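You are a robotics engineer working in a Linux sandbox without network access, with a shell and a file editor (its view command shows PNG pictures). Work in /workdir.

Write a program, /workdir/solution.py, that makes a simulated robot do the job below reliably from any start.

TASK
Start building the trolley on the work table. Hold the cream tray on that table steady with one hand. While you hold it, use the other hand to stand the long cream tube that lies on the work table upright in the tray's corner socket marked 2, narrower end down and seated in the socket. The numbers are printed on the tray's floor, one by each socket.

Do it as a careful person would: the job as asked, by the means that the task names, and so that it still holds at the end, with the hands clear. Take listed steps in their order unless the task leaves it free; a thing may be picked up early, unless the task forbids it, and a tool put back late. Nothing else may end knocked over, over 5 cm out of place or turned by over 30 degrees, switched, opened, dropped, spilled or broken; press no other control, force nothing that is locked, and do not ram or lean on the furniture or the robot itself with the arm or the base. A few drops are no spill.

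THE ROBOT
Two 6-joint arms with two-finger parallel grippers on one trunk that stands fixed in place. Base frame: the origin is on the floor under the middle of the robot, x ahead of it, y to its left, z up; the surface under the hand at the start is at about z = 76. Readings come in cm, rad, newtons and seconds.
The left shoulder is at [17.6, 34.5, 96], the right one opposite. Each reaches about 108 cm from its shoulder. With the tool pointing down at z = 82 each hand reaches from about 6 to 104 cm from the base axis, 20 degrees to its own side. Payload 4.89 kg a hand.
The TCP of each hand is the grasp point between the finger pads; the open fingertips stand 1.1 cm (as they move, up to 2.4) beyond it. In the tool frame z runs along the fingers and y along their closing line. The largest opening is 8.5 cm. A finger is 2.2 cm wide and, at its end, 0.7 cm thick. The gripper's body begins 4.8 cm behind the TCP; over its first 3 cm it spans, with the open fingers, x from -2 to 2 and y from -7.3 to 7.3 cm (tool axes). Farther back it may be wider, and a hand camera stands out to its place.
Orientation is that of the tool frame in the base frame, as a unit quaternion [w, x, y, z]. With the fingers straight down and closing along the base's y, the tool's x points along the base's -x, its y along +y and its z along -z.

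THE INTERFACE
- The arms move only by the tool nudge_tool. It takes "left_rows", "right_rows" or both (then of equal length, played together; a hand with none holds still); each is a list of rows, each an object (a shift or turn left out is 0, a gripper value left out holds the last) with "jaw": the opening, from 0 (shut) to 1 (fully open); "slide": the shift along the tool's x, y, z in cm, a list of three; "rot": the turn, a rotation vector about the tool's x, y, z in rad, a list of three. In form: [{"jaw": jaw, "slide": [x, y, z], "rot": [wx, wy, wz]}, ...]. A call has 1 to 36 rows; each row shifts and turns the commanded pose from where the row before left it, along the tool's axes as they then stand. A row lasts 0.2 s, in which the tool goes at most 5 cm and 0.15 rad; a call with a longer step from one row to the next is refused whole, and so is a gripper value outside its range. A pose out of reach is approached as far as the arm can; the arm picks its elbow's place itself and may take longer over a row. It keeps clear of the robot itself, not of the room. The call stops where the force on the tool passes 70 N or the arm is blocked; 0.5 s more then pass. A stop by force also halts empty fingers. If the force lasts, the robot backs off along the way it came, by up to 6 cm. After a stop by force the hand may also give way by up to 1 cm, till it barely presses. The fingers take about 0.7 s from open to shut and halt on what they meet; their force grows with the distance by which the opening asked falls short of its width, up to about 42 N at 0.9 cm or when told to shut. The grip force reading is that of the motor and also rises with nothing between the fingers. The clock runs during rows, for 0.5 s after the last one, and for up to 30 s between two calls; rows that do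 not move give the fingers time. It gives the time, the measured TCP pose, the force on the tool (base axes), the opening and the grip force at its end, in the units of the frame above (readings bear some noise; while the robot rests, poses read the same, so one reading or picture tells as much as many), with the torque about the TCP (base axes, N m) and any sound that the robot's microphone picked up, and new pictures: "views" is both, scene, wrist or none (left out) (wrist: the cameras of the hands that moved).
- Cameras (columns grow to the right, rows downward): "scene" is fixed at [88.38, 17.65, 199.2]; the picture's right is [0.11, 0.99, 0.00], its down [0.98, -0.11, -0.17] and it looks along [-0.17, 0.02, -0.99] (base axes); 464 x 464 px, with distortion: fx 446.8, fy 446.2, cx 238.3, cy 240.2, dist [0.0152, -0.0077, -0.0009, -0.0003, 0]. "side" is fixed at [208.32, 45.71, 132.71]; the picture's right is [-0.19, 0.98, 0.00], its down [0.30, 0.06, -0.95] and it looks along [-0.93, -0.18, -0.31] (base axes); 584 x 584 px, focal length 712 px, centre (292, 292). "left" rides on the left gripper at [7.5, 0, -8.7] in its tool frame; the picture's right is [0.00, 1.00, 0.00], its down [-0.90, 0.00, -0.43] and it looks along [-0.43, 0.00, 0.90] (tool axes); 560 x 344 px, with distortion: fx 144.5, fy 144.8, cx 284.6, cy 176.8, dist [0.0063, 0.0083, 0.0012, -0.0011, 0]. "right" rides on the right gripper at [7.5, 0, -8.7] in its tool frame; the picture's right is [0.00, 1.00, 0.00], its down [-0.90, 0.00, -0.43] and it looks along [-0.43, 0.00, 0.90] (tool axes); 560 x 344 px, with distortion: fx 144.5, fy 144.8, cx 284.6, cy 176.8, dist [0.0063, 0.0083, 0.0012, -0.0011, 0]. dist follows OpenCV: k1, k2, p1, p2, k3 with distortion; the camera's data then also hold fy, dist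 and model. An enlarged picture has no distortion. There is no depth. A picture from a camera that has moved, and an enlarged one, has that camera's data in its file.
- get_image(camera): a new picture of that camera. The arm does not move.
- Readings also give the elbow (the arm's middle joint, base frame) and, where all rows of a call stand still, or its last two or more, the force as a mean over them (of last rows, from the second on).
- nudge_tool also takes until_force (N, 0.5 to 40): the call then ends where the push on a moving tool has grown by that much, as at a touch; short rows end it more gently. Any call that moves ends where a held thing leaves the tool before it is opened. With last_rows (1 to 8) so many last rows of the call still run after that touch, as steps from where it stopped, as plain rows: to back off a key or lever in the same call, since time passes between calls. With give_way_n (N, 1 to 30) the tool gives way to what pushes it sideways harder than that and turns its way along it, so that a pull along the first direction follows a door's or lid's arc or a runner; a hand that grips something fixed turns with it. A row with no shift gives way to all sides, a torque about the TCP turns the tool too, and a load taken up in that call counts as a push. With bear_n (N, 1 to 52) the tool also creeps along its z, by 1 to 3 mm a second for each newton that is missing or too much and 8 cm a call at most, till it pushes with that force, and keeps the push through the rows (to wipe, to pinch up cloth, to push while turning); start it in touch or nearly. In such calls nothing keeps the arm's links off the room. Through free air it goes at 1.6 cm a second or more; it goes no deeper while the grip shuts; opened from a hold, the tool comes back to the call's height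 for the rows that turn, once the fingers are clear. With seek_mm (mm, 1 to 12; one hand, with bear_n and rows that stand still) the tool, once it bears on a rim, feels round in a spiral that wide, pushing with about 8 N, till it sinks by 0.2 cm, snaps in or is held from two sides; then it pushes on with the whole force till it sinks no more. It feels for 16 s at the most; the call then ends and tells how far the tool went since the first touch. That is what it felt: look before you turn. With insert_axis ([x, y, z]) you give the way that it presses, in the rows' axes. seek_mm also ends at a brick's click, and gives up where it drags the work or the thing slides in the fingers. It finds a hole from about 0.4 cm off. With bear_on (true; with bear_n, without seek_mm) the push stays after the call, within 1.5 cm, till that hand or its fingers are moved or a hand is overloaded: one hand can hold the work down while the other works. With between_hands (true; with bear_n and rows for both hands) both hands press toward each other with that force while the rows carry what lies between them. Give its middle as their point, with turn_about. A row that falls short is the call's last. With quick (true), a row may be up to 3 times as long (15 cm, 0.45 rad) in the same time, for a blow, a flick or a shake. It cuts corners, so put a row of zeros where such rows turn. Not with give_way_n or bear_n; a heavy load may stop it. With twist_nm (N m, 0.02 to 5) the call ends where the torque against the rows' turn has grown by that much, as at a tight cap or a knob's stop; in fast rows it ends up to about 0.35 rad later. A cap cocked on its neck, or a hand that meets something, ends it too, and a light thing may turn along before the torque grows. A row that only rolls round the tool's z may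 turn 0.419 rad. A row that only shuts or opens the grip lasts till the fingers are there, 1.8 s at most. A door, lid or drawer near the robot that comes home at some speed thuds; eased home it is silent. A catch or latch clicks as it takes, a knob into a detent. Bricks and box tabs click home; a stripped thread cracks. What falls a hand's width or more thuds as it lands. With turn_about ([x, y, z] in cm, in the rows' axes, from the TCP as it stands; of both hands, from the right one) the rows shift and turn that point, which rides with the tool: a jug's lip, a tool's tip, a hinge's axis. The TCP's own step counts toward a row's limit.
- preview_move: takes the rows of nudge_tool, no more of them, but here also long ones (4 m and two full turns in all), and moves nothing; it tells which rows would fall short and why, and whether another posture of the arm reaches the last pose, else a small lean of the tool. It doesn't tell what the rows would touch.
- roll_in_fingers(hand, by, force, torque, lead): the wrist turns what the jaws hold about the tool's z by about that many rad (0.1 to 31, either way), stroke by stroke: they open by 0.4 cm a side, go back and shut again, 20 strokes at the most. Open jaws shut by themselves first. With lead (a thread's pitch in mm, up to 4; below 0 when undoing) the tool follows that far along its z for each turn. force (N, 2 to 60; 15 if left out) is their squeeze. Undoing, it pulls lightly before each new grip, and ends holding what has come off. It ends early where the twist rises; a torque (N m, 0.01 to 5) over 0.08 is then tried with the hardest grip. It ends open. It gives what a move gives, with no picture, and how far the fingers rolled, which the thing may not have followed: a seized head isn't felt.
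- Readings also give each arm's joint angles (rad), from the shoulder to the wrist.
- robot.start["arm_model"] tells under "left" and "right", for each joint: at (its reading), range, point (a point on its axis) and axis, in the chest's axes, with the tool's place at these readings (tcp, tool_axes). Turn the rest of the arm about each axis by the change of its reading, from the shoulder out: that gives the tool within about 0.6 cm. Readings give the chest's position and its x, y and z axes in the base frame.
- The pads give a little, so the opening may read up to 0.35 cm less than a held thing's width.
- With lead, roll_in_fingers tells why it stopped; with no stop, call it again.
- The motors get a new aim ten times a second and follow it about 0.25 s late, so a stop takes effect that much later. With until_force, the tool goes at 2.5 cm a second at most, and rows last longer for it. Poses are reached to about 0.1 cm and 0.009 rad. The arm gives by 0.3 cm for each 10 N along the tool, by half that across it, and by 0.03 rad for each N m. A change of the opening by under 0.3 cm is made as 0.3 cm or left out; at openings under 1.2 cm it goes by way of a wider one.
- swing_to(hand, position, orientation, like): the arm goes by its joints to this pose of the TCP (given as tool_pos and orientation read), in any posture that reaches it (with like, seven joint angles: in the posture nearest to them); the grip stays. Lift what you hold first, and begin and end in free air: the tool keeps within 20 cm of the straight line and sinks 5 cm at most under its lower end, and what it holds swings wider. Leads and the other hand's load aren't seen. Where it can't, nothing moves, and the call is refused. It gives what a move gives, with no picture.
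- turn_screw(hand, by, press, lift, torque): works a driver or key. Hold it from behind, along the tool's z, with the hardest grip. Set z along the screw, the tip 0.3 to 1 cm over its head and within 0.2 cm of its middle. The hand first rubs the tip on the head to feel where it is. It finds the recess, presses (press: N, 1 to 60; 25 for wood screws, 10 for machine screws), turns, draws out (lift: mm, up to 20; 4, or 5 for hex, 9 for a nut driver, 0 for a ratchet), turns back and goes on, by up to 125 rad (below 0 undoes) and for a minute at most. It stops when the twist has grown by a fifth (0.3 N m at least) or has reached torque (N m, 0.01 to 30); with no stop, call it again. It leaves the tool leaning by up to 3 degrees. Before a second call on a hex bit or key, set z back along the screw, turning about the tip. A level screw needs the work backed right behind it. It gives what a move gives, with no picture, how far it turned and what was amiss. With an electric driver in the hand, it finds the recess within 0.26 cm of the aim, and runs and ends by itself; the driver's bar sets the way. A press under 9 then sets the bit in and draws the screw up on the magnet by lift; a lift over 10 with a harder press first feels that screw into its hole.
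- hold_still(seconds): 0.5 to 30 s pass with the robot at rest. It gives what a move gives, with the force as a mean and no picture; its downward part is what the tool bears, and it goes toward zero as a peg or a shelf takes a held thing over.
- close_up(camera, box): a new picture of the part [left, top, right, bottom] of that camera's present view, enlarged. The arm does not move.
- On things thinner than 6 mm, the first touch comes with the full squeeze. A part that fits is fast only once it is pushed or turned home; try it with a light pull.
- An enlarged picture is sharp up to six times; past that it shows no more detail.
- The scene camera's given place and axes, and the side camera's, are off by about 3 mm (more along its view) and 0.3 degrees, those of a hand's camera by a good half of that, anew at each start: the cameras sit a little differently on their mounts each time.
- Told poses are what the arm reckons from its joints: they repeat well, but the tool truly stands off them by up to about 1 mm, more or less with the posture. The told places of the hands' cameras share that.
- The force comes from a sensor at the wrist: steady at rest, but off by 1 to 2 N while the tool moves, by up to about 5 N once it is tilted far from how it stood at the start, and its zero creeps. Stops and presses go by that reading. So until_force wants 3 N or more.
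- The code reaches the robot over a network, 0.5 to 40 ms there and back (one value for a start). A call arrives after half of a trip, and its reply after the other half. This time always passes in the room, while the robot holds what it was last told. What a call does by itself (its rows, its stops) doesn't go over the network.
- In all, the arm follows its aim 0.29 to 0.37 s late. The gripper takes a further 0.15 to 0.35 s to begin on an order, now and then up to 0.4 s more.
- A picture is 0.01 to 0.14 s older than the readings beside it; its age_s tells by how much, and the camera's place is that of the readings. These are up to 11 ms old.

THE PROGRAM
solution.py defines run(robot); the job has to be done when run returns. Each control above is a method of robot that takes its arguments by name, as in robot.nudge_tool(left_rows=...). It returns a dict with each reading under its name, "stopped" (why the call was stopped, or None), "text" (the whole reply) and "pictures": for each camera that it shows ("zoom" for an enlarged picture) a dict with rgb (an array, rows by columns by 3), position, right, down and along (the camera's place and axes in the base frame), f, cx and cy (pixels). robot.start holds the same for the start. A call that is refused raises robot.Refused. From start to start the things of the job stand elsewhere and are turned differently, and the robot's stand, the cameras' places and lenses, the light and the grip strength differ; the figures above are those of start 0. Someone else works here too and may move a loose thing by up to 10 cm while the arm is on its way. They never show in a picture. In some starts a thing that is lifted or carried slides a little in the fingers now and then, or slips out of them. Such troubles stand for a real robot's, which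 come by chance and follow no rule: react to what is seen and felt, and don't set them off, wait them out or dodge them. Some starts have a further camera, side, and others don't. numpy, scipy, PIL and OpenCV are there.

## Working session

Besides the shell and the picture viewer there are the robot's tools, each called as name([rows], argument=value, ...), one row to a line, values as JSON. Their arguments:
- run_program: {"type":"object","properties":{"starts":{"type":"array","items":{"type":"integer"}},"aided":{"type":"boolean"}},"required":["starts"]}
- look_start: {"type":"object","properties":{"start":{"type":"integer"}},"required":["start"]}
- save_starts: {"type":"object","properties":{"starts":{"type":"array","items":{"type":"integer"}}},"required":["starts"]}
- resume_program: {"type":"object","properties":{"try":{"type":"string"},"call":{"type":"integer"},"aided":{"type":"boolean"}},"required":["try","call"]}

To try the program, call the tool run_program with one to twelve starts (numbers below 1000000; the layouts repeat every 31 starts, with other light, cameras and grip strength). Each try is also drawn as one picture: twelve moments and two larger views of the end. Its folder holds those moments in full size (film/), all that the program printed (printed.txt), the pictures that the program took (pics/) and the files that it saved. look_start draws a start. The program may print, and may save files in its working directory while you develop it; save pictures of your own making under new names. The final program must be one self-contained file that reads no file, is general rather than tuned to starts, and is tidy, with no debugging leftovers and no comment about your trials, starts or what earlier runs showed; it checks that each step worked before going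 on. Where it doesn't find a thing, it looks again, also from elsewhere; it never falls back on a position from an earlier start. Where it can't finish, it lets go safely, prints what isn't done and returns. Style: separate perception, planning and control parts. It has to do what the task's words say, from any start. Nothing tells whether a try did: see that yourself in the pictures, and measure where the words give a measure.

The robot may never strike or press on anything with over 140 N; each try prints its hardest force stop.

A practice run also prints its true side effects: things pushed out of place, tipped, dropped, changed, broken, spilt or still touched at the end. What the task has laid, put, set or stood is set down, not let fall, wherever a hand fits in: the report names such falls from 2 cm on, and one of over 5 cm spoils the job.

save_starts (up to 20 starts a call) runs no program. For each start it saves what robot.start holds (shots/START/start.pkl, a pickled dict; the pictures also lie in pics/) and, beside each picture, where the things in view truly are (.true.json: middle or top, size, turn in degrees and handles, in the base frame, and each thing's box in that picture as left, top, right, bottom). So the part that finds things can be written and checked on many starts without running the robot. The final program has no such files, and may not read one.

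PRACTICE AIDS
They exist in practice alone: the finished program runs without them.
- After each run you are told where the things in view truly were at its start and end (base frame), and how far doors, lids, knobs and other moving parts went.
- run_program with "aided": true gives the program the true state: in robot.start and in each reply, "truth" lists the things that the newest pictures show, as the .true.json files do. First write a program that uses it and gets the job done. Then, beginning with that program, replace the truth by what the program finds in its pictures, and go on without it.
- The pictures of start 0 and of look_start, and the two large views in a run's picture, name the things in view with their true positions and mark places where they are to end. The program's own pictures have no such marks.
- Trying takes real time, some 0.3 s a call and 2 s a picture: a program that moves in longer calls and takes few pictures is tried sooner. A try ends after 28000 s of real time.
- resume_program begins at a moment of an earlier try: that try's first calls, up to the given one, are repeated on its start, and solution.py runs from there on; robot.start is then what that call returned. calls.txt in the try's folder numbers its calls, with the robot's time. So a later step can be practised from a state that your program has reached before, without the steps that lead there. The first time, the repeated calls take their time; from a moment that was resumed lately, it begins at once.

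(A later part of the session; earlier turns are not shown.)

```bash
cd /workdir/dev; cat parts/20_perception.py
```

```text
# ======================================================================================
# Perception
# ======================================================================================

CHART_CELL = 0.5
CHART_X, CHART_Y = np.arange(0, 150, CHART_CELL), np.arange(-100, 120, CHART_CELL)
FINGER_SLOPE = 0.09     # a hand camera sees its own gripper from this far down its picture
CLEAR_EDGE = 0.15       # a relative step in brightness or colour that is an edge beyond doubt
FAINT_EDGE = 0.035


@dataclass(frozen=True, eq=False)
class Lens:
    """Where a camera stands, and how it maps places to pixels."""
    pose: Pose
    focal: np.ndarray
    centre: np.ndarray
    distortion: np.ndarray
    size: np.ndarray
    on_hand: bool

    @staticmethod
    def of(picture, camera):
        axes = np.column_stack([picture[name] for name in ("right", "down", "along")])
        return Lens(Pose(np.array(picture["position"]), axes),
                    np.array([picture["f"], picture.get("fy", picture["f"])]),
                    np.array([picture["cx"], picture["cy"]]) - 0.5,
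                    np.array(picture.get("dist", np.zeros(5))),
                    np.array(picture["rgb"].shape[1::-1]), camera in HANDS)

    def project(self, points):
        """The pixels of points, and whether each one is in view."""
        local = (points - self.pose.place) @ self.pose.axes
        depth = np.maximum(local[..., 2], 1e-3)
        x, y = local[..., 0] / depth, local[..., 1] / depth
        r2 = x * x + y * y
        seen = (r2 < 5.0) & (local[..., 2] > 1.0) & (y < (FINGER_SLOPE if self.on_hand else np.inf))
        if self.distortion.any():
            k1, k2, p1, p2, k3 = self.distortion
            r2 = np.minimum(r2, 5.0)
            gain = 1 + r2 * (k1 + r2 * (k2 + r2 * k3))
            x, y = (x * gain + 2 * p1 * x * y + p2 * (r2 + 2 * x * x),
                    y * gain + 2 * p2 * x * y + p1 * (r2 + 2 * y * y))
        pixels = np.stack([x, y], -1) * self.focal + self.centre
        seen &= ((pixels > 2) & (pixels < self.size - 3)).all(-1)
        return np.clip(pixels, -1e4, 1e4), seen

    def box(self, points, margin):
        """The part of the picture that holds the points in view and a margin, or None."""
        pixels, seen = self.project(points)
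        if not seen.any():
            return None
        depths = ((points[seen] - self.pose.place) @ self.pose.axes)[:, 2:]
        pad = margin * self.focal / depths
        low = np.maximum((pixels[seen] - pad).min(0), 0)
        high = np.minimum((pixels[seen] + pad).max(0), self.size - 1)
        return [int(value) for value in (*low, *np.ceil(high))]


class View:
    """A picture as brightness and warmth (red less blue), with its lens."""

    def __init__(self, picture, camera):
        self.camera, self.lens = camera, Lens.of(picture, camera)
        rgb = picture["rgb"].astype(np.float32)
        self.channels = np.dstack([rgb.mean(2) + 8, rgb[..., 0] - rgb[..., 2]])

    @property
    def eye(self):
        return self.lens.pose.place

    def sample(self, pixels):
        """The channels at a two-dimensional array of pixels."""
        return cv2.remap(self.channels, pixels.astype(np.float32), None, cv2.INTER_LINEAR,
                         borderMode=cv2.BORDER_REPLICATE)

    def gradients(self, blur):
        """Both channels' sharp slopes along both picture axes, as steps relative to the brightness."""
        blurred = [cv2.GaussianBlur(self.channels, (0, 0), size) for size in (blur, 3 * blur)]
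        narrow, wide = (np.stack(np.gradient(image, axis=(1, 0)), -1) for image in blurred)
        sharpness = 1 - (np.linalg.norm(wide, axis=(2, 3), keepdims=True)
                         / (np.linalg.norm(narrow, axis=(2, 3), keepdims=True) + 1e-6))
        return narrow * np.maximum(sharpness, 0) * 4 * blur / blurred[1][..., :1, None]


# ---- Outlines: the edges that a thing shows to an eye, for any values of its unknowns -----

def circle(centre, radius, first, second, angles):
    """Points and tangents of circles in the plane of first and second."""
    cosine, sine = np.cos(angles)[..., None], np.sin(angles)[..., None]
    first, second = first[..., None, :], second[..., None, :]
    return (centre[..., None, :] + radius * (cosine * first + sine * second),
            cosine * second - sine * first)


def joined(parts):
    """One array of points and one of tangents from several pairs of them."""
    pairs = [np.broadcast_arrays(*part) for part in parts]
    return tuple(np.concatenate(arrays, -2) for arrays in zip(*pairs))


class TubeOutline:
    """A tube near a guess. Unknowns: shifts along it, sideways and deep; turns in the last two."""

    BODY = np.linspace(SPIGOT_LENGTH + 0.3, TUBE_LENGTH - SPIGOT_LENGTH, 44)
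    SPIGOT = np.linspace(0.25, SPIGOT_LENGTH - 0.6, 6)
    SIDES = ((BODY, TUBE_RADIUS), (SPIGOT, SPIGOT_RADIUS), (TUBE_LENGTH - SPIGOT, TUBE_RADIUS))
    ARC = np.linspace(-1.0, 1.0, 11)
    PARTS = np.repeat(["body", "spigot", "collar", "tip", "butt"],
                      [2 * len(stations) for stations, _ in SIDES] + 2 * [len(ARC)])

    def __init__(self, guess, deep, pivot=TUBE_LENGTH / 2):
        self.guess, self.pivot = guess, pivot
        sideways = unit(np.cross(deep, guess.heading))
        self.frame = np.array([guess.heading, sideways, np.cross(guess.heading, sideways)])

    def thing(self, values):
        heading = self.guess.heading + values[..., 3:] @ self.frame[1:]
        heading = heading / np.linalg.norm(heading, axis=-1, keepdims=True)
        pivot = self.guess.at(self.pivot) + values[..., :3] @ self.frame
        return Tube(pivot + self.pivot * heading, heading)

    def edges(self, values, eye):
        tube = self.thing(values)
        beyond = ((eye - tube.tip) * tube.heading).sum(-1, keepdims=True)
        near = eye - tube.tip - beyond * tube.heading
        distance = np.linalg.norm(near, axis=-1, keepdims=True) + 1e-6
        near = near / distance
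        side = np.cross(tube.heading, near)
        parts = []
        for stations, radius in self.SIDES:
            graze = np.minimum(radius / distance, 0.99)
            for sign in (1, -1):
                start = tube.tip + radius * (graze * near + sign * np.sqrt(1 - graze ** 2) * side)
                parts.append((start[..., None, :] - stations[:, None] * tube.heading[..., None, :],
                              tube.heading[..., None, :]))
        for end, radius, face_seen in ((tube.tip, SPIGOT_RADIUS, beyond > 0),
                                       (tube.at(TUBE_LENGTH), TUBE_RADIUS, beyond < -TUBE_LENGTH)):
            parts.append(circle(end, radius, np.where(face_seen, -near, near), side, self.ARC))
        return joined(parts)


class TrayOutline:
    """A tray near a guess. Unknowns: two shifts and a turn."""

    RING = np.linspace(0, 2 * np.pi, 20, endpoint=False)
    WALL = np.linspace(-0.8, 0.8, 24)
    PARTS = np.repeat(["ring", "wall"], [4 * len(RING), 4 * len(WALL)])

    def __init__(self, guess):
        self.guess = guess

    def thing(self, values):
        return self.guess.moved(values[:2], values[2])

    def edges(self, values, eye):
        middle = self.guess.middle + values[..., :2] @ np.eye(3)[:2]
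        yaw = self.guess.yaw + values[..., 2]
        x = np.stack([np.cos(yaw), np.sin(yaw), 0 * yaw], -1)
        y = np.cross(UP, x)
        parts = [circle(middle + a * x + b * y, MOUTH_RADIUS, x, y, self.RING)
                 for a, b in Tray.CORNER_SIGNS * SOCKET_GRID]
        for out, along, (reach, span) in ((x, y, SOCKET_GRID), (-x, y, SOCKET_GRID),
                                          (y, x, SOCKET_GRID[::-1]), (-y, x, SOCKET_GRID[::-1])):
            face = middle + (reach + WALL_OUTSIDE) * out
            face_seen = ((eye - face) * out).sum(-1, keepdims=True) > 0
            face = face - np.where(face_seen, RIM_Z - TABLE_Z - 0.3, 0.7) * UP
            parts.append((face[..., None, :] + span * self.WALL[:, None] * along[..., None, :],
                          along[..., None, :]))
        return joined(parts)


class MouthOutline:
    """A socket's chamfered mouth near a guess. Unknowns: shifts across and along the sight line."""

    RING = np.linspace(0, 2 * np.pi, 60, endpoint=False)
    FAR_SIDE = np.linspace(-1.5, 1.5, 30)
    PARTS = np.repeat(["ring", "bore"], [len(RING), len(FAR_SIDE)])

    def __init__(self, guess, eye):
        self.guess = guess
        self.away = level(azimuth(guess - eye))
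        self.sideways = np.cross(UP, self.away)
        self.frame = np.array([self.away, self.sideways, unit(guess - eye)])

    def thing(self, values):
        return self.guess + values @ self.frame

    def edges(self, values, eye):
        centre = self.thing(values)
        return joined([circle(centre, MOUTH_RADIUS, self.away, self.sideways, self.RING),
                       circle(centre - CHAMFER * UP, MOUTH_RADIUS - CHAMFER, self.away,
                              self.sideways, self.FAR_SIDE)])


# ---- Fitting outlines to the edges in pictures --------------------------------------------

@dataclass(frozen=True, eq=False)
class Fit:
    """A fitted thing, which points of its outline were in view, and how far each missed an edge."""
    thing: object
    parts: np.ndarray
    seen: np.ndarray
    misses: np.ndarray

    def _misses(self, parts):
        return self.misses[self.seen & np.isin(self.parts, parts)]

    def count(self, *parts):
        return int((self._misses(parts) < 1.2).sum())

    def share(self, *parts):
        return self.count(*parts) / max(1, len(self._misses(parts)))

    def error(self, *parts):
        """The mean miss in pixels, a point with no edge counting as two."""
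        misses = np.minimum(self._misses(parts), 2.0)
        return float(misses.mean()) if len(misses) else 2.0


def edges_in(view, outline, values):
    """An outline's pixels, its normals there, and which of them are in view."""
    points, tangents = outline.edges(values, view.eye)
    pixels, seen = view.lens.project(points)
    along = view.lens.project(points + 0.02 * tangents)[0] - pixels
    along /= np.linalg.norm(along, axis=-1, keepdims=True) + 1e-9
    return pixels, along[..., ::-1] * [1, -1], seen


def grid_of(*spans):
    """All combinations of values within +-reach, for pairs of reach and step."""
    return np.array(list(itertools.product(
        *(np.arange(-round(reach / step), round(reach / step) + 1) * step for reach, step in spans))))


def scan(view, outline, candidates, blur):
    """How well each candidate's outline lies on edges, with all its parts counting alike."""
    gradients = view.gradients(blur)
    scores = []
    for some in np.array_split(candidates, len(candidates) // 2000 + 1):
        pixels, normals, seen = edges_in(view, outline, some)
        columns, rows = np.moveaxis(np.rint(pixels * seen[..., None]).astype(int), -1, 0)
        steps = np.linalg.norm((gradients[rows, columns] * normals[..., None, :]).sum(-1), axis=-1)
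        steps = np.tanh(steps / CLEAR_EDGE) * seen
        scores.append(sum(steps[:, part].sum(1) / np.maximum(seen[:, part].sum(1), 0.3 * part.sum())
                          for part in (outline.PARTS == name for name in set(outline.PARTS))))
    return np.concatenate(scores)


def nearest_edges(view, pixels, normals, reach):
    """For each pixel, how far along its normal the likeliest edge lies, and its height."""
    offsets = np.arange(-reach - 7, reach + 7.1, 0.5)
    line = pixels[:, None] + offsets[:, None] * normals[:, None]
    along = normals[:, None, ::-1] * [1, -1]
    profile = np.mean([view.sample(line + k * along) for k in (-2, -1, 0, 1, 2)], axis=0)
    narrow, wide = (np.linalg.norm(ndimage.gaussian_filter1d(profile, blur, axis=1, order=1), axis=-1)
                    for blur in (2.0, 6.0))
    steps = 8.5 * np.maximum(narrow - wide, 0) / profile[..., 0].mean(1, keepdims=True)
    peaks = ((steps >= np.roll(steps, 1, 1)) & (steps > np.roll(steps, -1, 1)) & (abs(offsets) <= reach)
             & (steps > 0.3 * ndimage.maximum_filter1d(steps, 17, axis=1)))
    best = np.argmax(peaks * steps * np.exp(-(offsets / reach) ** 2), axis=1)
    rows = np.arange(len(best))
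    before, top, after = (steps[rows, best + k] for k in (-1, 0, 1))
    between = 0.25 * (before - after) / np.minimum(before - 2 * top + after, -1e-9)
    return offsets[best] + np.clip(between, -0.25, 0.25), top * peaks[rows, best]


def refine(view, outline, start, spreads, reach=5.0, hidden=None):
    """Draws an outline onto the edges near it; spreads tell how well each unknown is known."""
    values = start = np.zeros(len(spreads)) + start
    for width in (reach, max(0.6 * reach, 2.0), 2.0, 2.0):
        pixels, normals, seen = edges_in(view, outline, values)
        if hidden:
            seen &= ~hidden(outline.edges(values, view.eye)[0], view.eye)
        offsets, steps = nearest_edges(view, pixels, normals, width)
        weights = seen * (steps > FAINT_EDGE) * np.sqrt(np.minimum(steps / CLEAR_EDGE, 1))

        def misses(trial):
            moved = view.lens.project(outline.edges(trial, view.eye)[0])[0]
            return ((moved - pixels) * normals).sum(1) - offsets

        def residuals(trial):
            miss = misses(trial) / (0.3 * width)
            pulls = weights * 0.3 * width * np.sign(miss) * np.sqrt(np.log1p(miss ** 2))
            return np.r_[pulls, (trial - start) / spreads]

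        values = least_squares(residuals, values, x_scale=spreads, max_nfev=12).x
    return Fit(outline.thing(values), outline.PARTS, seen,
               np.where(weights > 0, abs(misses(values)), np.inf))


def search(view, outline, spans, spreads, blur=2.0, hidden=None):
    """The best fit of an outline within spans of its guess."""
    candidates = grid_of(*spans)
    start = candidates[np.argmax(scan(view, outline, candidates, blur))]
    return refine(view, outline, start, spreads, 2.5 * blur, hidden)


# ---- The table as seen from above ---------------------------------------------------------

def box_kernel(length, width, angle, offset=0.0, reach=36.0):
    """The chart cells of a turned rectangle, set off sideways from the kernel's middle."""
    steps = np.arange(-reach, reach + 0.01, CHART_CELL)
    x, y = np.meshgrid(steps, steps, indexing="ij")
    along, across = x * np.cos(angle) + y * np.sin(angle), y * np.cos(angle) - x * np.sin(angle)
    inside = (np.clip((length / 2 - abs(along)) / CHART_CELL + 0.5, 0, 1)
              * np.clip((width / 2 - abs(across - offset)) / CHART_CELL + 0.5, 0, 1))
    return inside.astype(np.float32)


def mean_over(image, kernel):
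    return cv2.filter2D(image.astype(np.float32), -1, kernel / kernel.sum(),
                        borderType=cv2.BORDER_CONSTANT)


class Chart:
    """A view laid out on a level plane, with colours taken relative to the table's."""

    def __init__(self, view, height):
        x, y = np.meshgrid(CHART_X, CHART_Y, indexing="ij")
        self.eye, self.places = view.eye, np.dstack([x, y, np.full_like(x, height)])
        pixels, self.seen = view.lens.project(self.places)
        self.seen &= np.linalg.norm(self.places - view.eye, axis=-1) < 2.6 * (view.eye[2] - height)
        brightness, warmth = np.moveaxis(view.sample(pixels), -1, 0)
        channels = np.dstack([np.log(brightness), warmth / brightness])
        known = channels[self.seen] if self.seen.any() else channels[0]
        light = known[known[:, 0] >= np.percentile(known[:, 0], 70) - 0.5]
        grey = np.percentile(light[:, 1], 35)
        table = np.median(light[abs(light[:, 1] - grey) < 0.06], axis=0)
        self.lightness, self.warmth = np.moveaxis(channels - table, -1, 0)
        self.cream = (np.clip((self.warmth - 0.07) / 0.08, 0, 1) * (self.warmth < 0.5)
                      * (self.lightness > -0.45) * self.seen)
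        self.bare = (abs(self.warmth) < 0.1) & (abs(self.lightness) < 0.55) & self.seen

    def rough_tray(self):
        """The tray's likeliest place and turn, and the share of its outline that agrees."""
        length, width = 2 * (np.add(SOCKET_GRID, WALL_OUTSIDE))
        other = self.bare & (self.cream < 0.2)
        best = (-np.inf, None)
        for yaw in np.radians(np.arange(0, 180, 2.5)):
            whole = box_kernel(length, width, yaw)
            border = whole - box_kernel(length - 8, width - 8, yaw)
            around = box_kernel(length + 11, width + 11, yaw, reach=42) - box_kernel(
                length + 3, width + 3, yaw, reach=42)
            score = mean_over(self.cream - other, border) - mean_over(self.cream, around)
            cell = np.unravel_index(score.argmax(), score.shape)
            if score[cell] > best[0]:
                best = (score[cell], Tray(np.r_[self.places[cell][:2], RIM_Z], yaw))
        return best[1], best[0]

    def rough_tubes(self, tray):
        """The likeliest places of a lying tube, best first; either end may be the tip."""
        on_rim = self.eye + (self.places - self.eye) * (
            (RIM_Z - self.eye[2]) / (self.places[0, 0, 2] - self.eye[2]))
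        off_walls = abs(tray.distance_outside(on_rim) + WALL_OUTSIDE / 2) > 1.2
        tone = np.minimum(self.lightness, 0.9) + 1.5 * self.warmth
        best, angles = np.full(tone.shape, -np.inf), np.zeros(tone.shape)
        for angle in np.radians(np.arange(0, 180, 3)):
            core = mean_over(tone, box_kernel(3, 2.0, angle, reach=4))
            flanks = [mean_over(tone, box_kernel(3, 0.8, angle, k, reach=4)) for k in (-2.5, 2.5)]
            ridge = np.clip((core - np.maximum(*flanks)) / 0.12, -0.3, 1) * self.cream * off_walls
            score = (mean_over(ridge, box_kernel(TUBE_LENGTH, 1, angle, reach=22))
                     - 0.5 * mean_over(ridge, box_kernel(TUBE_LENGTH + 8, 1, angle, reach=22)))
            angles[score > best] = angle
            best = np.maximum(best, score)
        peaks = np.argwhere((best == ndimage.maximum_filter(best, 13)) & (best > 0.12))
        cells = sorted(map(tuple, peaks), key=lambda cell: -best[cell])[:5]
        return [lying_tube(self.places[cell], angles[cell]) for cell in cells]

    def room(self, tube):
        """For each cell, how far the table around it is bare, the tube not counting."""
        places = self.places.reshape(-1, 3)
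        near = segment_distances(places, places, tube.tip[None], tube.at(TUBE_LENGTH)[None])
        free = self.bare | (near.reshape(self.bare.shape) < TUBE_RADIUS + 2.0)
        blocked = ndimage.binary_opening(~free, np.ones((2, 2)))
        return Room(ndimage.distance_transform_edt(~blocked) * CHART_CELL)


@dataclass(frozen=True, eq=False)
class Room:
    """How much bare table there is around each place."""
    distances: np.ndarray

    def around(self, points):
        cells = np.rint((points[..., :2] - (CHART_X[0], CHART_Y[0])) / CHART_CELL).astype(int)
        cells = np.clip(cells, 0, np.array(self.distances.shape) - 1)
        return self.distances[cells[..., 0], cells[..., 1]]


# ---- The numbers by the sockets -----------------------------------------------------------

DIGIT_INSET = 3.35      # from the socket, along both walls
DIGIT_SCALE = 16        # pixels per cm
DIGIT_STROKES = {
    1: [(-.55, .5), (0, .78), (0, -.75), (-.55, -.75), (.55, -.75)],
    2: [(-.42, .42), (-.3, .68), (0, .76), (.33, .66), (.43, .4), (.3, .1), (-.3, -.42),
        (-.48, -.73), (.55, -.73)],
    3: [(-.42, .45), (-.27, .7), (0, .76), (.33, .66), (.42, .4), (.27, .12), (-.1, .03),
        (.3, -.08), (.46, -.38), (.33, -.68), (0, -.76), (-.3, -.7), (-.46, -.42)],
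    4: [(.3, -.8), (.3, .78), (.2, .78), (-.55, -.38), (.62, -.38)]}


def digit_template(digit):
    canvas = np.zeros((8 * 36, 8 * 28), np.uint8)
    line = np.array(DIGIT_STROKES[digit]) * [1, -1] * 8 * DIGIT_SCALE + [8 * 14, 8 * 18]
    cv2.polylines(canvas, [line.astype(np.int32)], False, 255, round(0.3 * 8 * DIGIT_SCALE))
    small = cv2.resize(canvas, (28, 36), interpolation=cv2.INTER_AREA).astype(np.float32)
    return cv2.GaussianBlur(small, (0, 0), 1.0)


def digit_scores(view, tray, corner):
    """How well each digit, upright and upside down, matches the floor by one socket."""
    steps = np.arange(-1.8, 1.8, 1 / DIGIT_SCALE)
    x, y = np.meshgrid(steps, -steps)
    middle = Tray.CORNER_SIGNS[corner] * np.subtract(SOCKET_GRID, DIGIT_INSET)
    pixels, seen = view.lens.project(
        tray.outward(np.dstack([x + middle[0], y + middle[1], np.full_like(x, FLOOR_Z - RIM_Z)])))
    if seen.mean() < 0.9:
        return np.zeros((2, len(DIGIT_STROKES)))
    patch = np.log(view.sample(pixels)[..., 0])
    ink = cv2.morphologyEx(patch, cv2.MORPH_BLACKHAT, np.ones((13, 13), np.uint8))
    return np.array([[cv2.matchTemplate(turned, digit_template(digit), cv2.TM_CCOEFF_NORMED).max()
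                      for digit in DIGIT_STROKES] for turned in (ink, ink[::-1, ::-1].copy())])


def wanted_corner(scores):
    """The corner whose number is the wanted one, from scores by corner, turn and digit; or None."""
    evidence = np.maximum(scores - 0.55, 0)
    totals = np.zeros(4)
    for turn, digits in itertools.product((0, 1), itertools.permutations(DIGIT_STROKES)):
        corner = digits.index(WANTED_SOCKET)
        total = sum(evidence[k, turn, digit - 1] for k, digit in enumerate(digits))
        totals[corner] = max(totals[corner], total)
    second, first = np.sort(totals)[-2:]
    return int(totals.argmax()) if first - second > 0.15 else None


# ---- Finding and measuring the things -----------------------------------------------------

def shows_tube(fit):
    """Whether a fit has the tube's sides and at least one of its ends."""
    return (fit.count("body") >= 12 and fit.share("body") > 0.7
            and any(fit.count(end) >= 5 and fit.share(end) > 0.55 for end in ("tip", "butt")))


def right_way_round(view, tube):
    """The tube or its reverse, whichever has its ends' widths as in the picture; or None."""
    errors = [refine(view, TubeOutline(guess, UP), 0, [1, 1, 1, 0.03, 0.005]).error("spigot", "collar")
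              for guess in (tube, tube.flipped())]
    if max(errors) < 1.5 * min(errors) + 0.1:
        return None
    return tube if errors[0] < errors[1] else tube.flipped()


class Eyes:
    """Takes pictures, and finds and measures the things in them."""

    def __init__(self, robot, pose_of):
        self.robot, self.pose_of = robot, pose_of
        self.lenses = {camera: Lens.of(picture, camera)
                       for camera, picture in robot.start["pictures"].items()}
        self.mounts = {hand: pose_of(hand).inverse() @ self.lenses[hand].pose for hand in HANDS}

    def lens(self, camera):
        if camera in HANDS:
            return replace(self.lenses[camera], pose=self.pose_of(camera) @ self.mounts[camera])
        return self.lenses[camera]

    def look(self, camera):
        return View(self.robot.get_image(camera=camera)["pictures"][camera], camera)

    def close_up(self, camera, points, margin):
        """An enlarged view of those points that the camera sees, or else its whole view."""
        box = self.lens(camera).box(points, margin)
        if box is None:
            return self.look(camera)
        return View(self.robot.close_up(camera=camera, box=box)["pictures"]["zoom"], camera)

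    def find_tray(self, view, known):
        """The tray with its wanted corner, or None. A known tray that hasn't moved isn't read anew."""
        rough, agreement = Chart(view, RIM_Z - 1).rough_tray()
        if agreement < 0.35:
            return None
        camera = view.camera
        view = self.close_up(camera, np.vstack([rough.corners, rough.middle]), 4.0)
        fit = search(view, TrayOutline(rough), [(1.2, 0.2), (1.2, 0.2), (0.035, 0.007)], [1, 1, 0.03])
        if fit.count("ring") < 20 or fit.share("ring", "wall") < 0.45:
            return None
        tray = fit.thing
        for same in (tray, tray.moved((0, 0), np.pi)):
            if known and same.distance_to(known) < 3.0:
                return replace(same, wanted=known.wanted)
        scores = np.array([digit_scores(view, tray, corner) for corner in range(4)])
        for corner in range(4):
            if wanted_corner(scores) is None:
                near = self.close_up(camera, tray.corners[corner, None], 8.0)
                scores[corner] = digit_scores(near, tray, corner)
        wanted = wanted_corner(scores)
        return None if wanted is None else replace(tray, wanted=wanted)

    def find_tube(self, view, tray):
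        """The lying tube and the room on the table, or None."""
        chart = Chart(view, TABLE_Z + TUBE_RADIUS)
        for rough in chart.rough_tubes(tray):
            near = self.close_up(view.camera, rough.points(), 4.5)
            fit = search(near, TubeOutline(tray.resting(rough), UP),
                         [(3, 0.15), (1.5, 0.15), (0, 1), (0.05, 0.01), (0, 1)],
                         [1, 1, 0.3, 0.03, 0.01])
            tube = right_way_round(near, fit.thing) if shows_tube(fit) else None
            if tube:
                return tray.resting(tube), chart.room(tube)
        return None

    def tube_under(self, hand, guess, tray):
        """The lying tube as the hand's camera sees it near a guess, or None."""
        view = self.close_up(hand, guess.points(), 4.0)
        fit = search(view, TubeOutline(guess, UP),
                     [(2, 0.15), (1.8, 0.15), (1, 0.5), (0.03, 0.015), (0, 1)],
                     [1, 1, 0.7, 0.03, 0.03])
        if not shows_tube(fit) or fit.error("spigot", "collar") > 1.0:
            return None
        resting = tray.resting(fit.thing)
        return resting if resting.distance_to(fit.thing) < 1.2 else fit.thing

    def tube_in(self, hand, guess):
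        """The held tube in the tool's frame, wherever it has slid from a guess; or None."""
        pose = self.pose_of(hand)
        tube = guess.carried_by(pose)
        outline = TubeOutline(tube, pose.axes[:, 2], (tube.tip - pose.place) @ tube.heading)
        spreads = [2, 0.3, 1, 0.03, 0.2]
        view = self.close_up(hand, tube.points(), 3.0)
        fit = search(view, outline, [(0.6, 0.1), (0.2, 0.1), (0.6, 0.2), (0, 1), (0.04, 0.02)], spreads)
        if not shows_tube(fit) or fit.share("body", "spigot", "collar", "tip", "butt") < 0.85:
            wide = search(self.look(hand), outline,
                          [(7, 0.2), (0.2, 0.2), (1.6, 0.4), (0, 1), (0.45, 0.045)], spreads, 1.3)
            outline = TubeOutline(wide.thing, pose.axes[:, 2], (wide.thing.tip - pose.place) @ wide.thing.heading)
            view = self.close_up(hand, wide.thing.points(), 3.0)
            fit = search(view, outline, [(0.6, 0.1), (0.2, 0.1), (0.8, 0.2), (0, 1), (0.08, 0.02)], spreads)
        return fit.thing.seen_from(pose) if shows_tube(fit) else None

    def tray_under(self, hand, guess):
        """The tray as the hand's camera sees it near a guess, or None."""
        place = self.pose_of(hand).place
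        fit = search(self.look(hand), TrayOutline(guess), [(1.6, 0.1), (1.6, 0.1), (0, 1)],
                     [0.7, 0.7, 0.006], 1.5)
        return fit.thing if fit.count("ring", "wall") >= 6 and fit.share("ring", "wall") > 0.5 else None

    def mouth_and_tip(self, hand, socket, held):
        """The socket's mouth (or None), and whether the held tube's tip is where it should be."""
        tube = held.carried_by(self.pose_of(hand))
        view = self.close_up(hand, np.array([socket, tube.tip]), 3.0)

        def behind_tube(points, eye):
            sight = np.broadcast_to(eye, points.shape)
            ends = tube.at(TUBE_RADIUS - 0.2)[None], tube.at(TUBE_LENGTH)[None]
            return segment_distances(sight, points, *ends)[:, 0] < TUBE_RADIUS + 0.5

        mouth = search(view, MouthOutline(socket, view.eye), [(1.5, 0.05), (1.5, 0.05), (0.6, 0.3)],
                       [1, 1, 0.5], 1.5, behind_tube)
        tip = refine(view, TubeOutline(tube, tube.tip - view.eye, 0.0), 0,
                     [0.03, 0.03, 0.003, 0.001, 0.001], 3.0)
        is_mouth = mouth.count("ring") >= 20 and mouth.share("ring", "bore") > 0.6
        return mouth.thing if is_mouth else None, tip.share("tip") > 0.6
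```

```bash
cd /workdir/dev; cat parts/30_planning.py
```

```text
# ======================================================================================
# Planning
# ======================================================================================

REAL_JOINTS = [0, 1, 3, 4, 5, 6]
CAMERA_IN_TOOL = np.array([7.5, 0.0, -8.7])
GRIP_LEAN = np.radians(30)      # the fingers lean toward the tip, so the hand's camera sees it
GRIP_FROM_TIP = 12.0
GRIP_ABOVE_AXIS = 1.0
LOOK_HEIGHT = 9.0
HOVER = 3.2                     # the tip's height over the rim while the socket is measured
NARROW_OPENING = 5.0
TRUNK_POLE = capsule([-2.0, 0.0, 80.0], [-2.0, 0.0, 175.0], 6.0)[None]


def other_hand(hand):
    return HANDS[1 - HANDS.index(hand)]


class Arm:
    """Closed-form kinematics of one arm, elbow up, and a capsule model of its links."""

    def __init__(self, start, hand):
        model = start["arm_model"][hand]
        points = np.array(model["point"])[REAL_JOINTS] + start["chest position"]
        axes = np.array(model["axis"])[REAL_JOINTS]
        tcp = np.array(model["tcp"]) + start["chest position"]
        self.side = np.sign(axes[0, 2])
        self.base = points[0]
        self.upper = np.linalg.norm(np.cross(points[2] - points[1], axes[1]))
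        self.fore = np.linalg.norm(np.cross(points[3] - points[2], axes[1]))
        self.offset = (points[4] - points[0]) @ axes[1]
        self.wrist = abs((points[5] - points[4]) @ axes[4])
        self.hand = abs((tcp - points[4]) @ axes[5])
        self.limits = np.array(model["range"])[REAL_JOINTS] + [0.1, -0.1]
        self.limits[2, 0] = 0.22
        self.limits[4] = (0.45, np.pi - 0.45)

    def _chain(self, q):
        out = level(self.side * q[0])
        across = level(self.side * q[0] + np.pi / 2)
        elbow = self.base + self.upper * (np.sin(q[1]) * out + np.cos(q[1]) * UP)
        bend = q[1] + q[2]
        wrist = elbow + self.fore * (np.sin(bend) * out + np.cos(bend) * UP)
        pitch = bend - q[3]
        link = np.cos(pitch) * out - np.sin(pitch) * UP
        normal = np.sin(pitch) * out + np.cos(pitch) * UP
        z = -np.sin(q[4]) * normal + self.side * np.cos(q[4]) * across
        beside = -np.sin(q[4]) * across - self.side * np.cos(q[4]) * normal
        x = -np.cos(q[5]) * link - self.side * np.sin(q[5]) * beside
        y = self.side * np.sin(q[5]) * link - np.cos(q[5]) * beside
        place = wrist + self.offset * across + self.wrist * link + self.hand * z
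        return Pose(place, np.column_stack([x, y, z])), elbow, wrist, across, link

    def pose(self, q):
        return self._chain(q)[0]

    def joints(self, pose):
        """The joint angles for a pose, or None where it is out of reach."""
        x, z = pose.axes[:, 0], pose.axes[:, 2]
        centre = pose.place - self.hand * z - self.base
        radius = np.hypot(centre[0], centre[1])
        if radius < abs(self.offset) + 8:
            return None
        swing = azimuth(centre) - np.arcsin(self.offset / radius)
        out, across = level(swing), level(swing + np.pi / 2)
        size = np.hypot(z @ out, z[2])
        if size < 0.2:
            return None
        link = (z @ out * UP - z[2] * out) / size
        wrist = centre - self.wrist * link
        forward, height = wrist @ out, wrist[2]
        cosine = ((forward ** 2 + height ** 2 - self.upper ** 2 - self.fore ** 2)
                  / (2 * self.upper * self.fore))
        if abs(cosine) > 1:
            return None
        elbow = np.arccos(cosine)
        shoulder = (np.arctan2(forward, height)
                    - np.arctan2(self.fore * np.sin(elbow), self.upper + self.fore * cosine))
        pitch = shoulder + elbow - np.arctan2(-link[2], link @ out)
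        beside = (z @ across * z - across) / size
        q = np.array([self.side * swing, shoulder, elbow, (pitch + 1.3) % (2 * np.pi) - 1.3,
                      np.arctan2(size, self.side * z @ across),
                      np.arctan2(-self.side * x @ beside, -x @ link)])
        return q if np.all((q >= self.limits[:, 0]) & (q <= self.limits[:, 1])) else None

    def strain(self, q):
        """A cost that grows as the arm is stretched or its joints near their ends."""
        span = np.sqrt(self.upper ** 2 + self.fore ** 2 + 2 * self.upper * self.fore * np.cos(q[2]))
        spare = self.upper + self.fore - span
        return (4 / (spare + 0.5) + 0.6 * (q[4] - np.pi / 2) ** 2 + 0.03 * abs(q[5])
                + 3 * max(0, abs(q[5]) - 2.6) + 3 * max(0, q[2] - 2.4))

    def body(self, q, jaws=FULL_OPENING):
        """Capsules from the shoulder out; the last three are the camera and the fingers."""
        pose, elbow, wrist, across, link = self._chain(q)
        inward = self.side * across
        x, y, z = pose.axes.T
        tcp, bend = pose.place, wrist + self.offset * across
        camera = tcp + pose.axes @ CAMERA_IN_TOOL
        root, tip = (jaws / 2 + 1.25) * y, (jaws / 2 + 0.35) * y
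        return np.array([
            capsule(self.base, self.base + 15 * inward, 7.0),
            capsule(self.base + 13.8 * inward, elbow + 13.8 * inward, 6.0),
            capsule(elbow, elbow + 16 * inward, 6.5),
            capsule(elbow, wrist, 5.0),
            capsule(wrist - 2 * inward, bend, 4.5),
            capsule(bend - 2 * link, bend + self.wrist * link, 4.5),
            capsule(tcp - (self.hand + 2) * z, tcp - 10 * z, 4.3),
            capsule(tcp - 6 * z - 5 * y, tcp - 6 * z + 5 * y, 2.4),
            capsule(camera - y, camera + y, 2.6),
            capsule(tcp - 4 * z - root, tcp + 0.6 * z - tip, 1.1),
            capsule(tcp - 4 * z + root, tcp + 0.6 * z + tip, 1.1)])

    @property
    def park(self):
        """A posture beside the work, out of the other arm's way and the cameras' view."""
        return np.array([-0.85, -0.25, 1.95, 1.70, np.pi / 2, -0.3])


def lowest(capsules):
    return float((np.minimum(capsules[:, 2], capsules[:, 5]) - capsules[:, 6]).min())


def leaning_axes(along, approach, lean):
    """Tool axes with the camera toward along and the fingers leaning that way from approach."""
    x = np.cos(lean) * along - np.sin(lean) * approach
    z = np.sin(lean) * along + np.cos(lean) * approach
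    return np.column_stack([x, np.cross(z, x), z])


@dataclass(frozen=True, eq=False)
class Grip:
    """A way to take the tube: where, how far leaning, the camera to which end, how wide open."""
    from_tip: float
    lean: float
    camera_to: int = 1
    jaws: float = FULL_OPENING

    def pose(self, tube, approach=-UP):
        approach = unit(approach - (approach @ tube.heading) * tube.heading)
        return Pose(tube.at(self.from_tip) - GRIP_ABOVE_AXIS * approach,
                    leaning_axes(self.camera_to * tube.heading, approach, self.lean))

    @property
    def held(self):
        """The tube in the tool's frame."""
        tube = lying_tube(np.zeros(3), 0.0)
        return tube.seen_from(self.pose(tube))


STANDING_GRIP = Grip(GRIP_FROM_TIP, GRIP_LEAN)


def moving_grips():
    """Grips for moving the tube on the table, with a cost each; the camera sees an end in all."""
    for from_end, lean, camera_to, jaws in itertools.product(
            (17.0, 14.0, 11.0, 8.0), (30, 42, 20), (1, -1), (FULL_OPENING, NARROW_OPENING)):
        from_tip = from_end if camera_to > 0 else TUBE_LENGTH - from_end
        cost = (17 - from_end) ** 2 / 30 + abs(lean - 30) / 20 + (FULL_OPENING - jaws) / 7
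        yield Grip(from_tip, np.radians(lean), camera_to, jaws), cost


@dataclass(frozen=True, eq=False)
class Hold:
    """A way to hold the tray, in the tray's own axes."""
    local: Pose

    def pose(self, tray):
        return Pose(tray.outward(self.local.place), tray.axes @ self.local.axes)


@dataclass(frozen=True, eq=False)
class Roles:
    """Which hand stands the tube and from which side, and how the other holds the tray."""
    stander: str
    facing: float
    hold: Hold
    cost: float

    @property
    def holder(self):
        return other_hand(self.stander)


def standing_pose(held, tip, facing):
    """The tool pose that has the held tube upright with its tip at this place."""
    axes = leaning_axes(-UP, level(facing), GRIP_LEAN)
    axes = turn_onto(axes @ held.heading, -UP) @ axes
    return Pose(tip - axes @ held.tip, axes)


def waiting_pose(held, socket, facing):
    return standing_pose(held, socket + 4.5 * UP - 7 * level(facing), facing)


def backing_off(facing):
    return 3 * UP - 9 * level(facing)


def free_places(near, tray, room):
    """Ways to lay the tube on bare table, each with a cost for crowding and for the way there."""
    for dx, dy in itertools.product(np.arange(-45, 46, 5.0), repeat=2):
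        if room.around(near.middle + [dx, dy, 0]) < 5:
            continue
        for angle in np.radians(np.arange(0, 360, 15)):
            laid = lying_tube(near.middle + [dx, dy, 0], angle)
            space = min(room.around(laid.points()).min(), tray.distance_outside(laid.points()).min())
            if space >= 5:
                yield laid, (0.025 * np.hypot(dx, dy) + 0.15 * angle_between(laid.heading, near.heading)
                             + 0.03 * max(0, 12 - space) ** 2)


def wall_holds():
    """Candidate grips on the tray's walls, each with a cost for how much the hand leans."""
    for axis, sign in itertools.product((0, 1), (1, -1)):
        normal, along = sign * np.eye(3)[axis], np.eye(3)[1 - axis]
        span = SOCKET_GRID[1 - axis] - 6.0
        for offset, camera_to, lean, tilt in itertools.product(
                np.linspace(-span, span, 7), (1, -1), (-15, 0, 15, 25, 35, 45, 52), (0, 6, 12)):
            place = normal * (SOCKET_GRID[axis] + WALL_MIDDLE) + along * offset - 0.7 * UP
            approach = -np.cos(np.radians(tilt)) * UP - np.sin(np.radians(tilt)) * normal
            axes = leaning_axes(camera_to * along, approach, np.radians(lean))
            yield Hold(Pose(place, axes)), abs(lean) / 60 + tilt / 3


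class Planner:
    """Chooses grips, places and collision-free routes for the two arms."""

    def __init__(self, start):
        self.arms = {hand: Arm(start, hand) for hand in HANDS}
        self.random = np.random.default_rng(0)

    def reach(self, hand, poses):
        """Joint angles for poses that follow one another closely, or None if one fails."""
        chain = []
        for pose in poses:
            q = self.arms[hand].joints(pose)
            if q is None or (chain and abs(q[5] - chain[-1][5]) > 2.0):
                return None
            chain.append(q)
        return chain

    def _strain(self, hand, chain):
        return max(self.arms[hand].strain(q) for q in chain)

    def standing_chain(self, hand, socket, facing):
        """Joint angles with the tube seated, hovering, waiting, and let go of."""
        seated = standing_pose(STANDING_GRIP.held, socket - SPIGOT_LENGTH * UP, facing)
        return self.reach(hand, [seated, seated.shifted(7 * UP),
                                 waiting_pose(STANDING_GRIP.held, socket, facing),
                                 seated.shifted(backing_off(facing))])

    def roles(self, tray, stander):
        """The best way for this hand to stand the tube while the other holds, or None."""
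        holder = other_hand(stander)
        arm, holder_arm = self.arms[stander], self.arms[holder]
        stands = []
        for facing in azimuth(tray.socket - arm.base) + np.radians(np.arange(-70, 71, 7)):
            chain = self.standing_chain(stander, tray.socket, facing)
            if chain:
                body = np.vstack([arm.body(q) for q in chain]
                                 + [Tube(tray.socket + 3 * UP, -UP).body()])
                stands.append((self._strain(stander, chain), facing, body))
        if not stands:
            return None
        holds = []
        for hold, cost in wall_holds():
            pose = hold.pose(tray)
            chain = self.reach(holder, [pose, pose.shifted(LOOK_HEIGHT * UP)])
            if chain and np.linalg.norm(pose.place - tray.socket) > 15:
                holds.append((cost + self._strain(holder, chain), hold, chain))
        best = None
        for hold_cost, hold, chain in sorted(holds, key=lambda entry: entry[0]):
            if best and hold_cost + min(entry[0] for entry in stands) >= best.cost:
                break
            bodies = [holder_arm.body(q) for q in chain]
            if lowest(bodies[0][:-2]) < RIM_Z - 0.3:
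                continue
            for stand_cost, facing, body in stands:
                if best and hold_cost + stand_cost >= best.cost:
                    continue
                gap = capsule_gap(np.vstack(bodies), body)
                cost = hold_cost + stand_cost + 0.25 * max(0, 12 - gap)
                if gap > 3 and (best is None or cost < best.cost):
                    best = Roles(stander, facing, hold, cost)
        return best

    def grip_cost(self, hand, grip, tube, tray):
        """The cost of taking or laying the tube with this grip, or None if it can't be done."""
        pose = grip.pose(tube)
        chain = self.reach(hand, [pose, pose.shifted(LOOK_HEIGHT * UP)])
        if chain is None:
            return None
        body = self.arms[hand].body(chain[0], grip.jaws)
        if lowest(body[:-2]) < RIM_Z - 1.0 or capsule_gap(body[4:], tray.walls()) < -0.6:
            return None
        return self._strain(hand, chain)

    def standing_grip(self, hand, tube, tray):
        """The grip with which this hand takes the tube to stand it, or None."""
        for jaws in (FULL_OPENING, NARROW_OPENING):
            grip = replace(STANDING_GRIP, jaws=jaws)
            if self.grip_cost(hand, grip, tube, tray) is not None:
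                return grip
        return None

    def lay_place(self, hand, grip, near, tray, room):
        """The best free place for this hand to lay the tube down, or None."""
        options = [(cost + strain, laid) for laid, cost in free_places(near, tray, room)
                   if (strain := self.grip_cost(hand, grip, laid, tray)) is not None]
        return min(options, key=lambda entry: entry[0])[1] if options else None

    def relay(self, tube, tray, room, stander):
        """A hand, grip and free place to lay the tube so that stander can take it, or None."""
        takes = [(cost + strain, hand, grip) for hand in HANDS for grip, cost in moving_grips()
                 if (strain := self.grip_cost(hand, grip, tube, tray)) is not None]
        places = [(cost + strain, laid) for laid, cost in free_places(tube, tray, room)
                  if (strain := self.grip_cost(stander, STANDING_GRIP, laid, tray)) is not None]
        takes.sort(key=lambda entry: entry[0])
        best, best_cost = None, np.inf
        for place_cost, laid in sorted(places, key=lambda entry: entry[0]):
            for take_cost, hand, grip in takes:
                if place_cost + take_cost >= best_cost:
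                    break
                lay_cost = self.grip_cost(hand, grip, laid, tray)
                if lay_cost is not None and place_cost + take_cost + lay_cost < best_cost:
                    best, best_cost = (hand, grip, laid), place_cost + take_cost + lay_cost
        return best

    def _gaps(self, hand, q, obstacles, held):
        """A posture's gaps to the obstacles, to the arm itself, and to the height of the rim."""
        arm = self.arms[hand]
        body = arm.body(q)
        gaps = [capsule_gap(body[2:], obstacles), capsule_gap(body[6:], body[[0, 1, 3]]) + 1.5,
                lowest(body[2:]) - RIM_Z]
        if held is None:
            return np.array(gaps)
        load = held.carried_by(arm.pose(q)).body()
        return np.array(gaps + [capsule_gap(load, obstacles), capsule_gap(load, body[:4]),
                                lowest(load) - RIM_Z])

    def route(self, hand, start, goal, obstacles, held=None):
        """Joint waypoints from start to goal that keep above the tray and clear of obstacles."""
        arm = self.arms[hand]
        obstacles = np.vstack([obstacles, TRUNK_POLE])
        at_goal = self._gaps(hand, goal, obstacles, held)
        if at_goal[::3].min() < 0.5:
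            raise Trouble(f"something is where the {hand} arm should go")
        least = np.minimum(np.minimum(at_goal, self._gaps(hand, start, obstacles, held)), 2.5) - 0.3

        def is_clear(points):
                count = int(np.abs((b - a) * [3, 3, 2, 1.3, 1.3, 0.7]).sum() / 0.15) + 2
                if any((self._gaps(hand, q, obstacles, held) < least).any()
                       for q in np.linspace(a, b, count)):
                    return False
            return True

        def raised(q, height):
            lifted = arm.joints(arm.pose(q).shifted(height * UP))
            return lifted if lifted is not None else q - [0, height / 90, 0, 0, 0, 0]

        def candidates():
            yield [start, goal]
            for height in (4, 8, 14, 22):
                yield [start, raised((start + goal) / 2, height), goal]
                yield [start, raised(start, height), raised(goal, height), goal]
            for spread in np.linspace(0.1, 0.8, 300):
                shares = np.sort(self.random.random((self.random.integers(1, 3), 1)), axis=0)
                detours = self.random.normal(0, spread, (len(shares), 6)) * [1, 0.6, 0.8, 0.6, 0.4, 0.6]
                yield [start, *np.clip(start + (goal - start) * shares + detours, *arm.limits.T), goal]

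        for points in candidates():
            if is_clear(points):
                return points
        raise Trouble(f"no clear route for the {hand} arm")

    def poses_along(self, hand, waypoints, stride, twist):
        """Tool poses along joint waypoints, starting and ending gently."""
        arm = self.arms[hand]
        poses = []
        for a, b in zip(waypoints, waypoints[1:]):
            shares = np.linspace(0, 1, 31)
            samples = [arm.pose(a + (b - a) * share) for share in shares]
            steps = [before.step_to(after) for before, after in zip(samples, samples[1:])]
            rows = np.r_[0, np.cumsum([max(np.linalg.norm(shift) / stride, np.linalg.norm(turn) / twist, 1e-6)
                                       for shift, turn in steps])]
            count = int(rows[-1]) + 3
            speeds = np.minimum(1.0, np.minimum(np.arange(count) + 1, count - np.arange(count)) / 2.5)
            poses += [arm.pose(a + (b - a) * share) for share in
                      np.interp(np.cumsum(speeds) / speeds.sum() * rows[-1], rows, shares)]
        return poses
```

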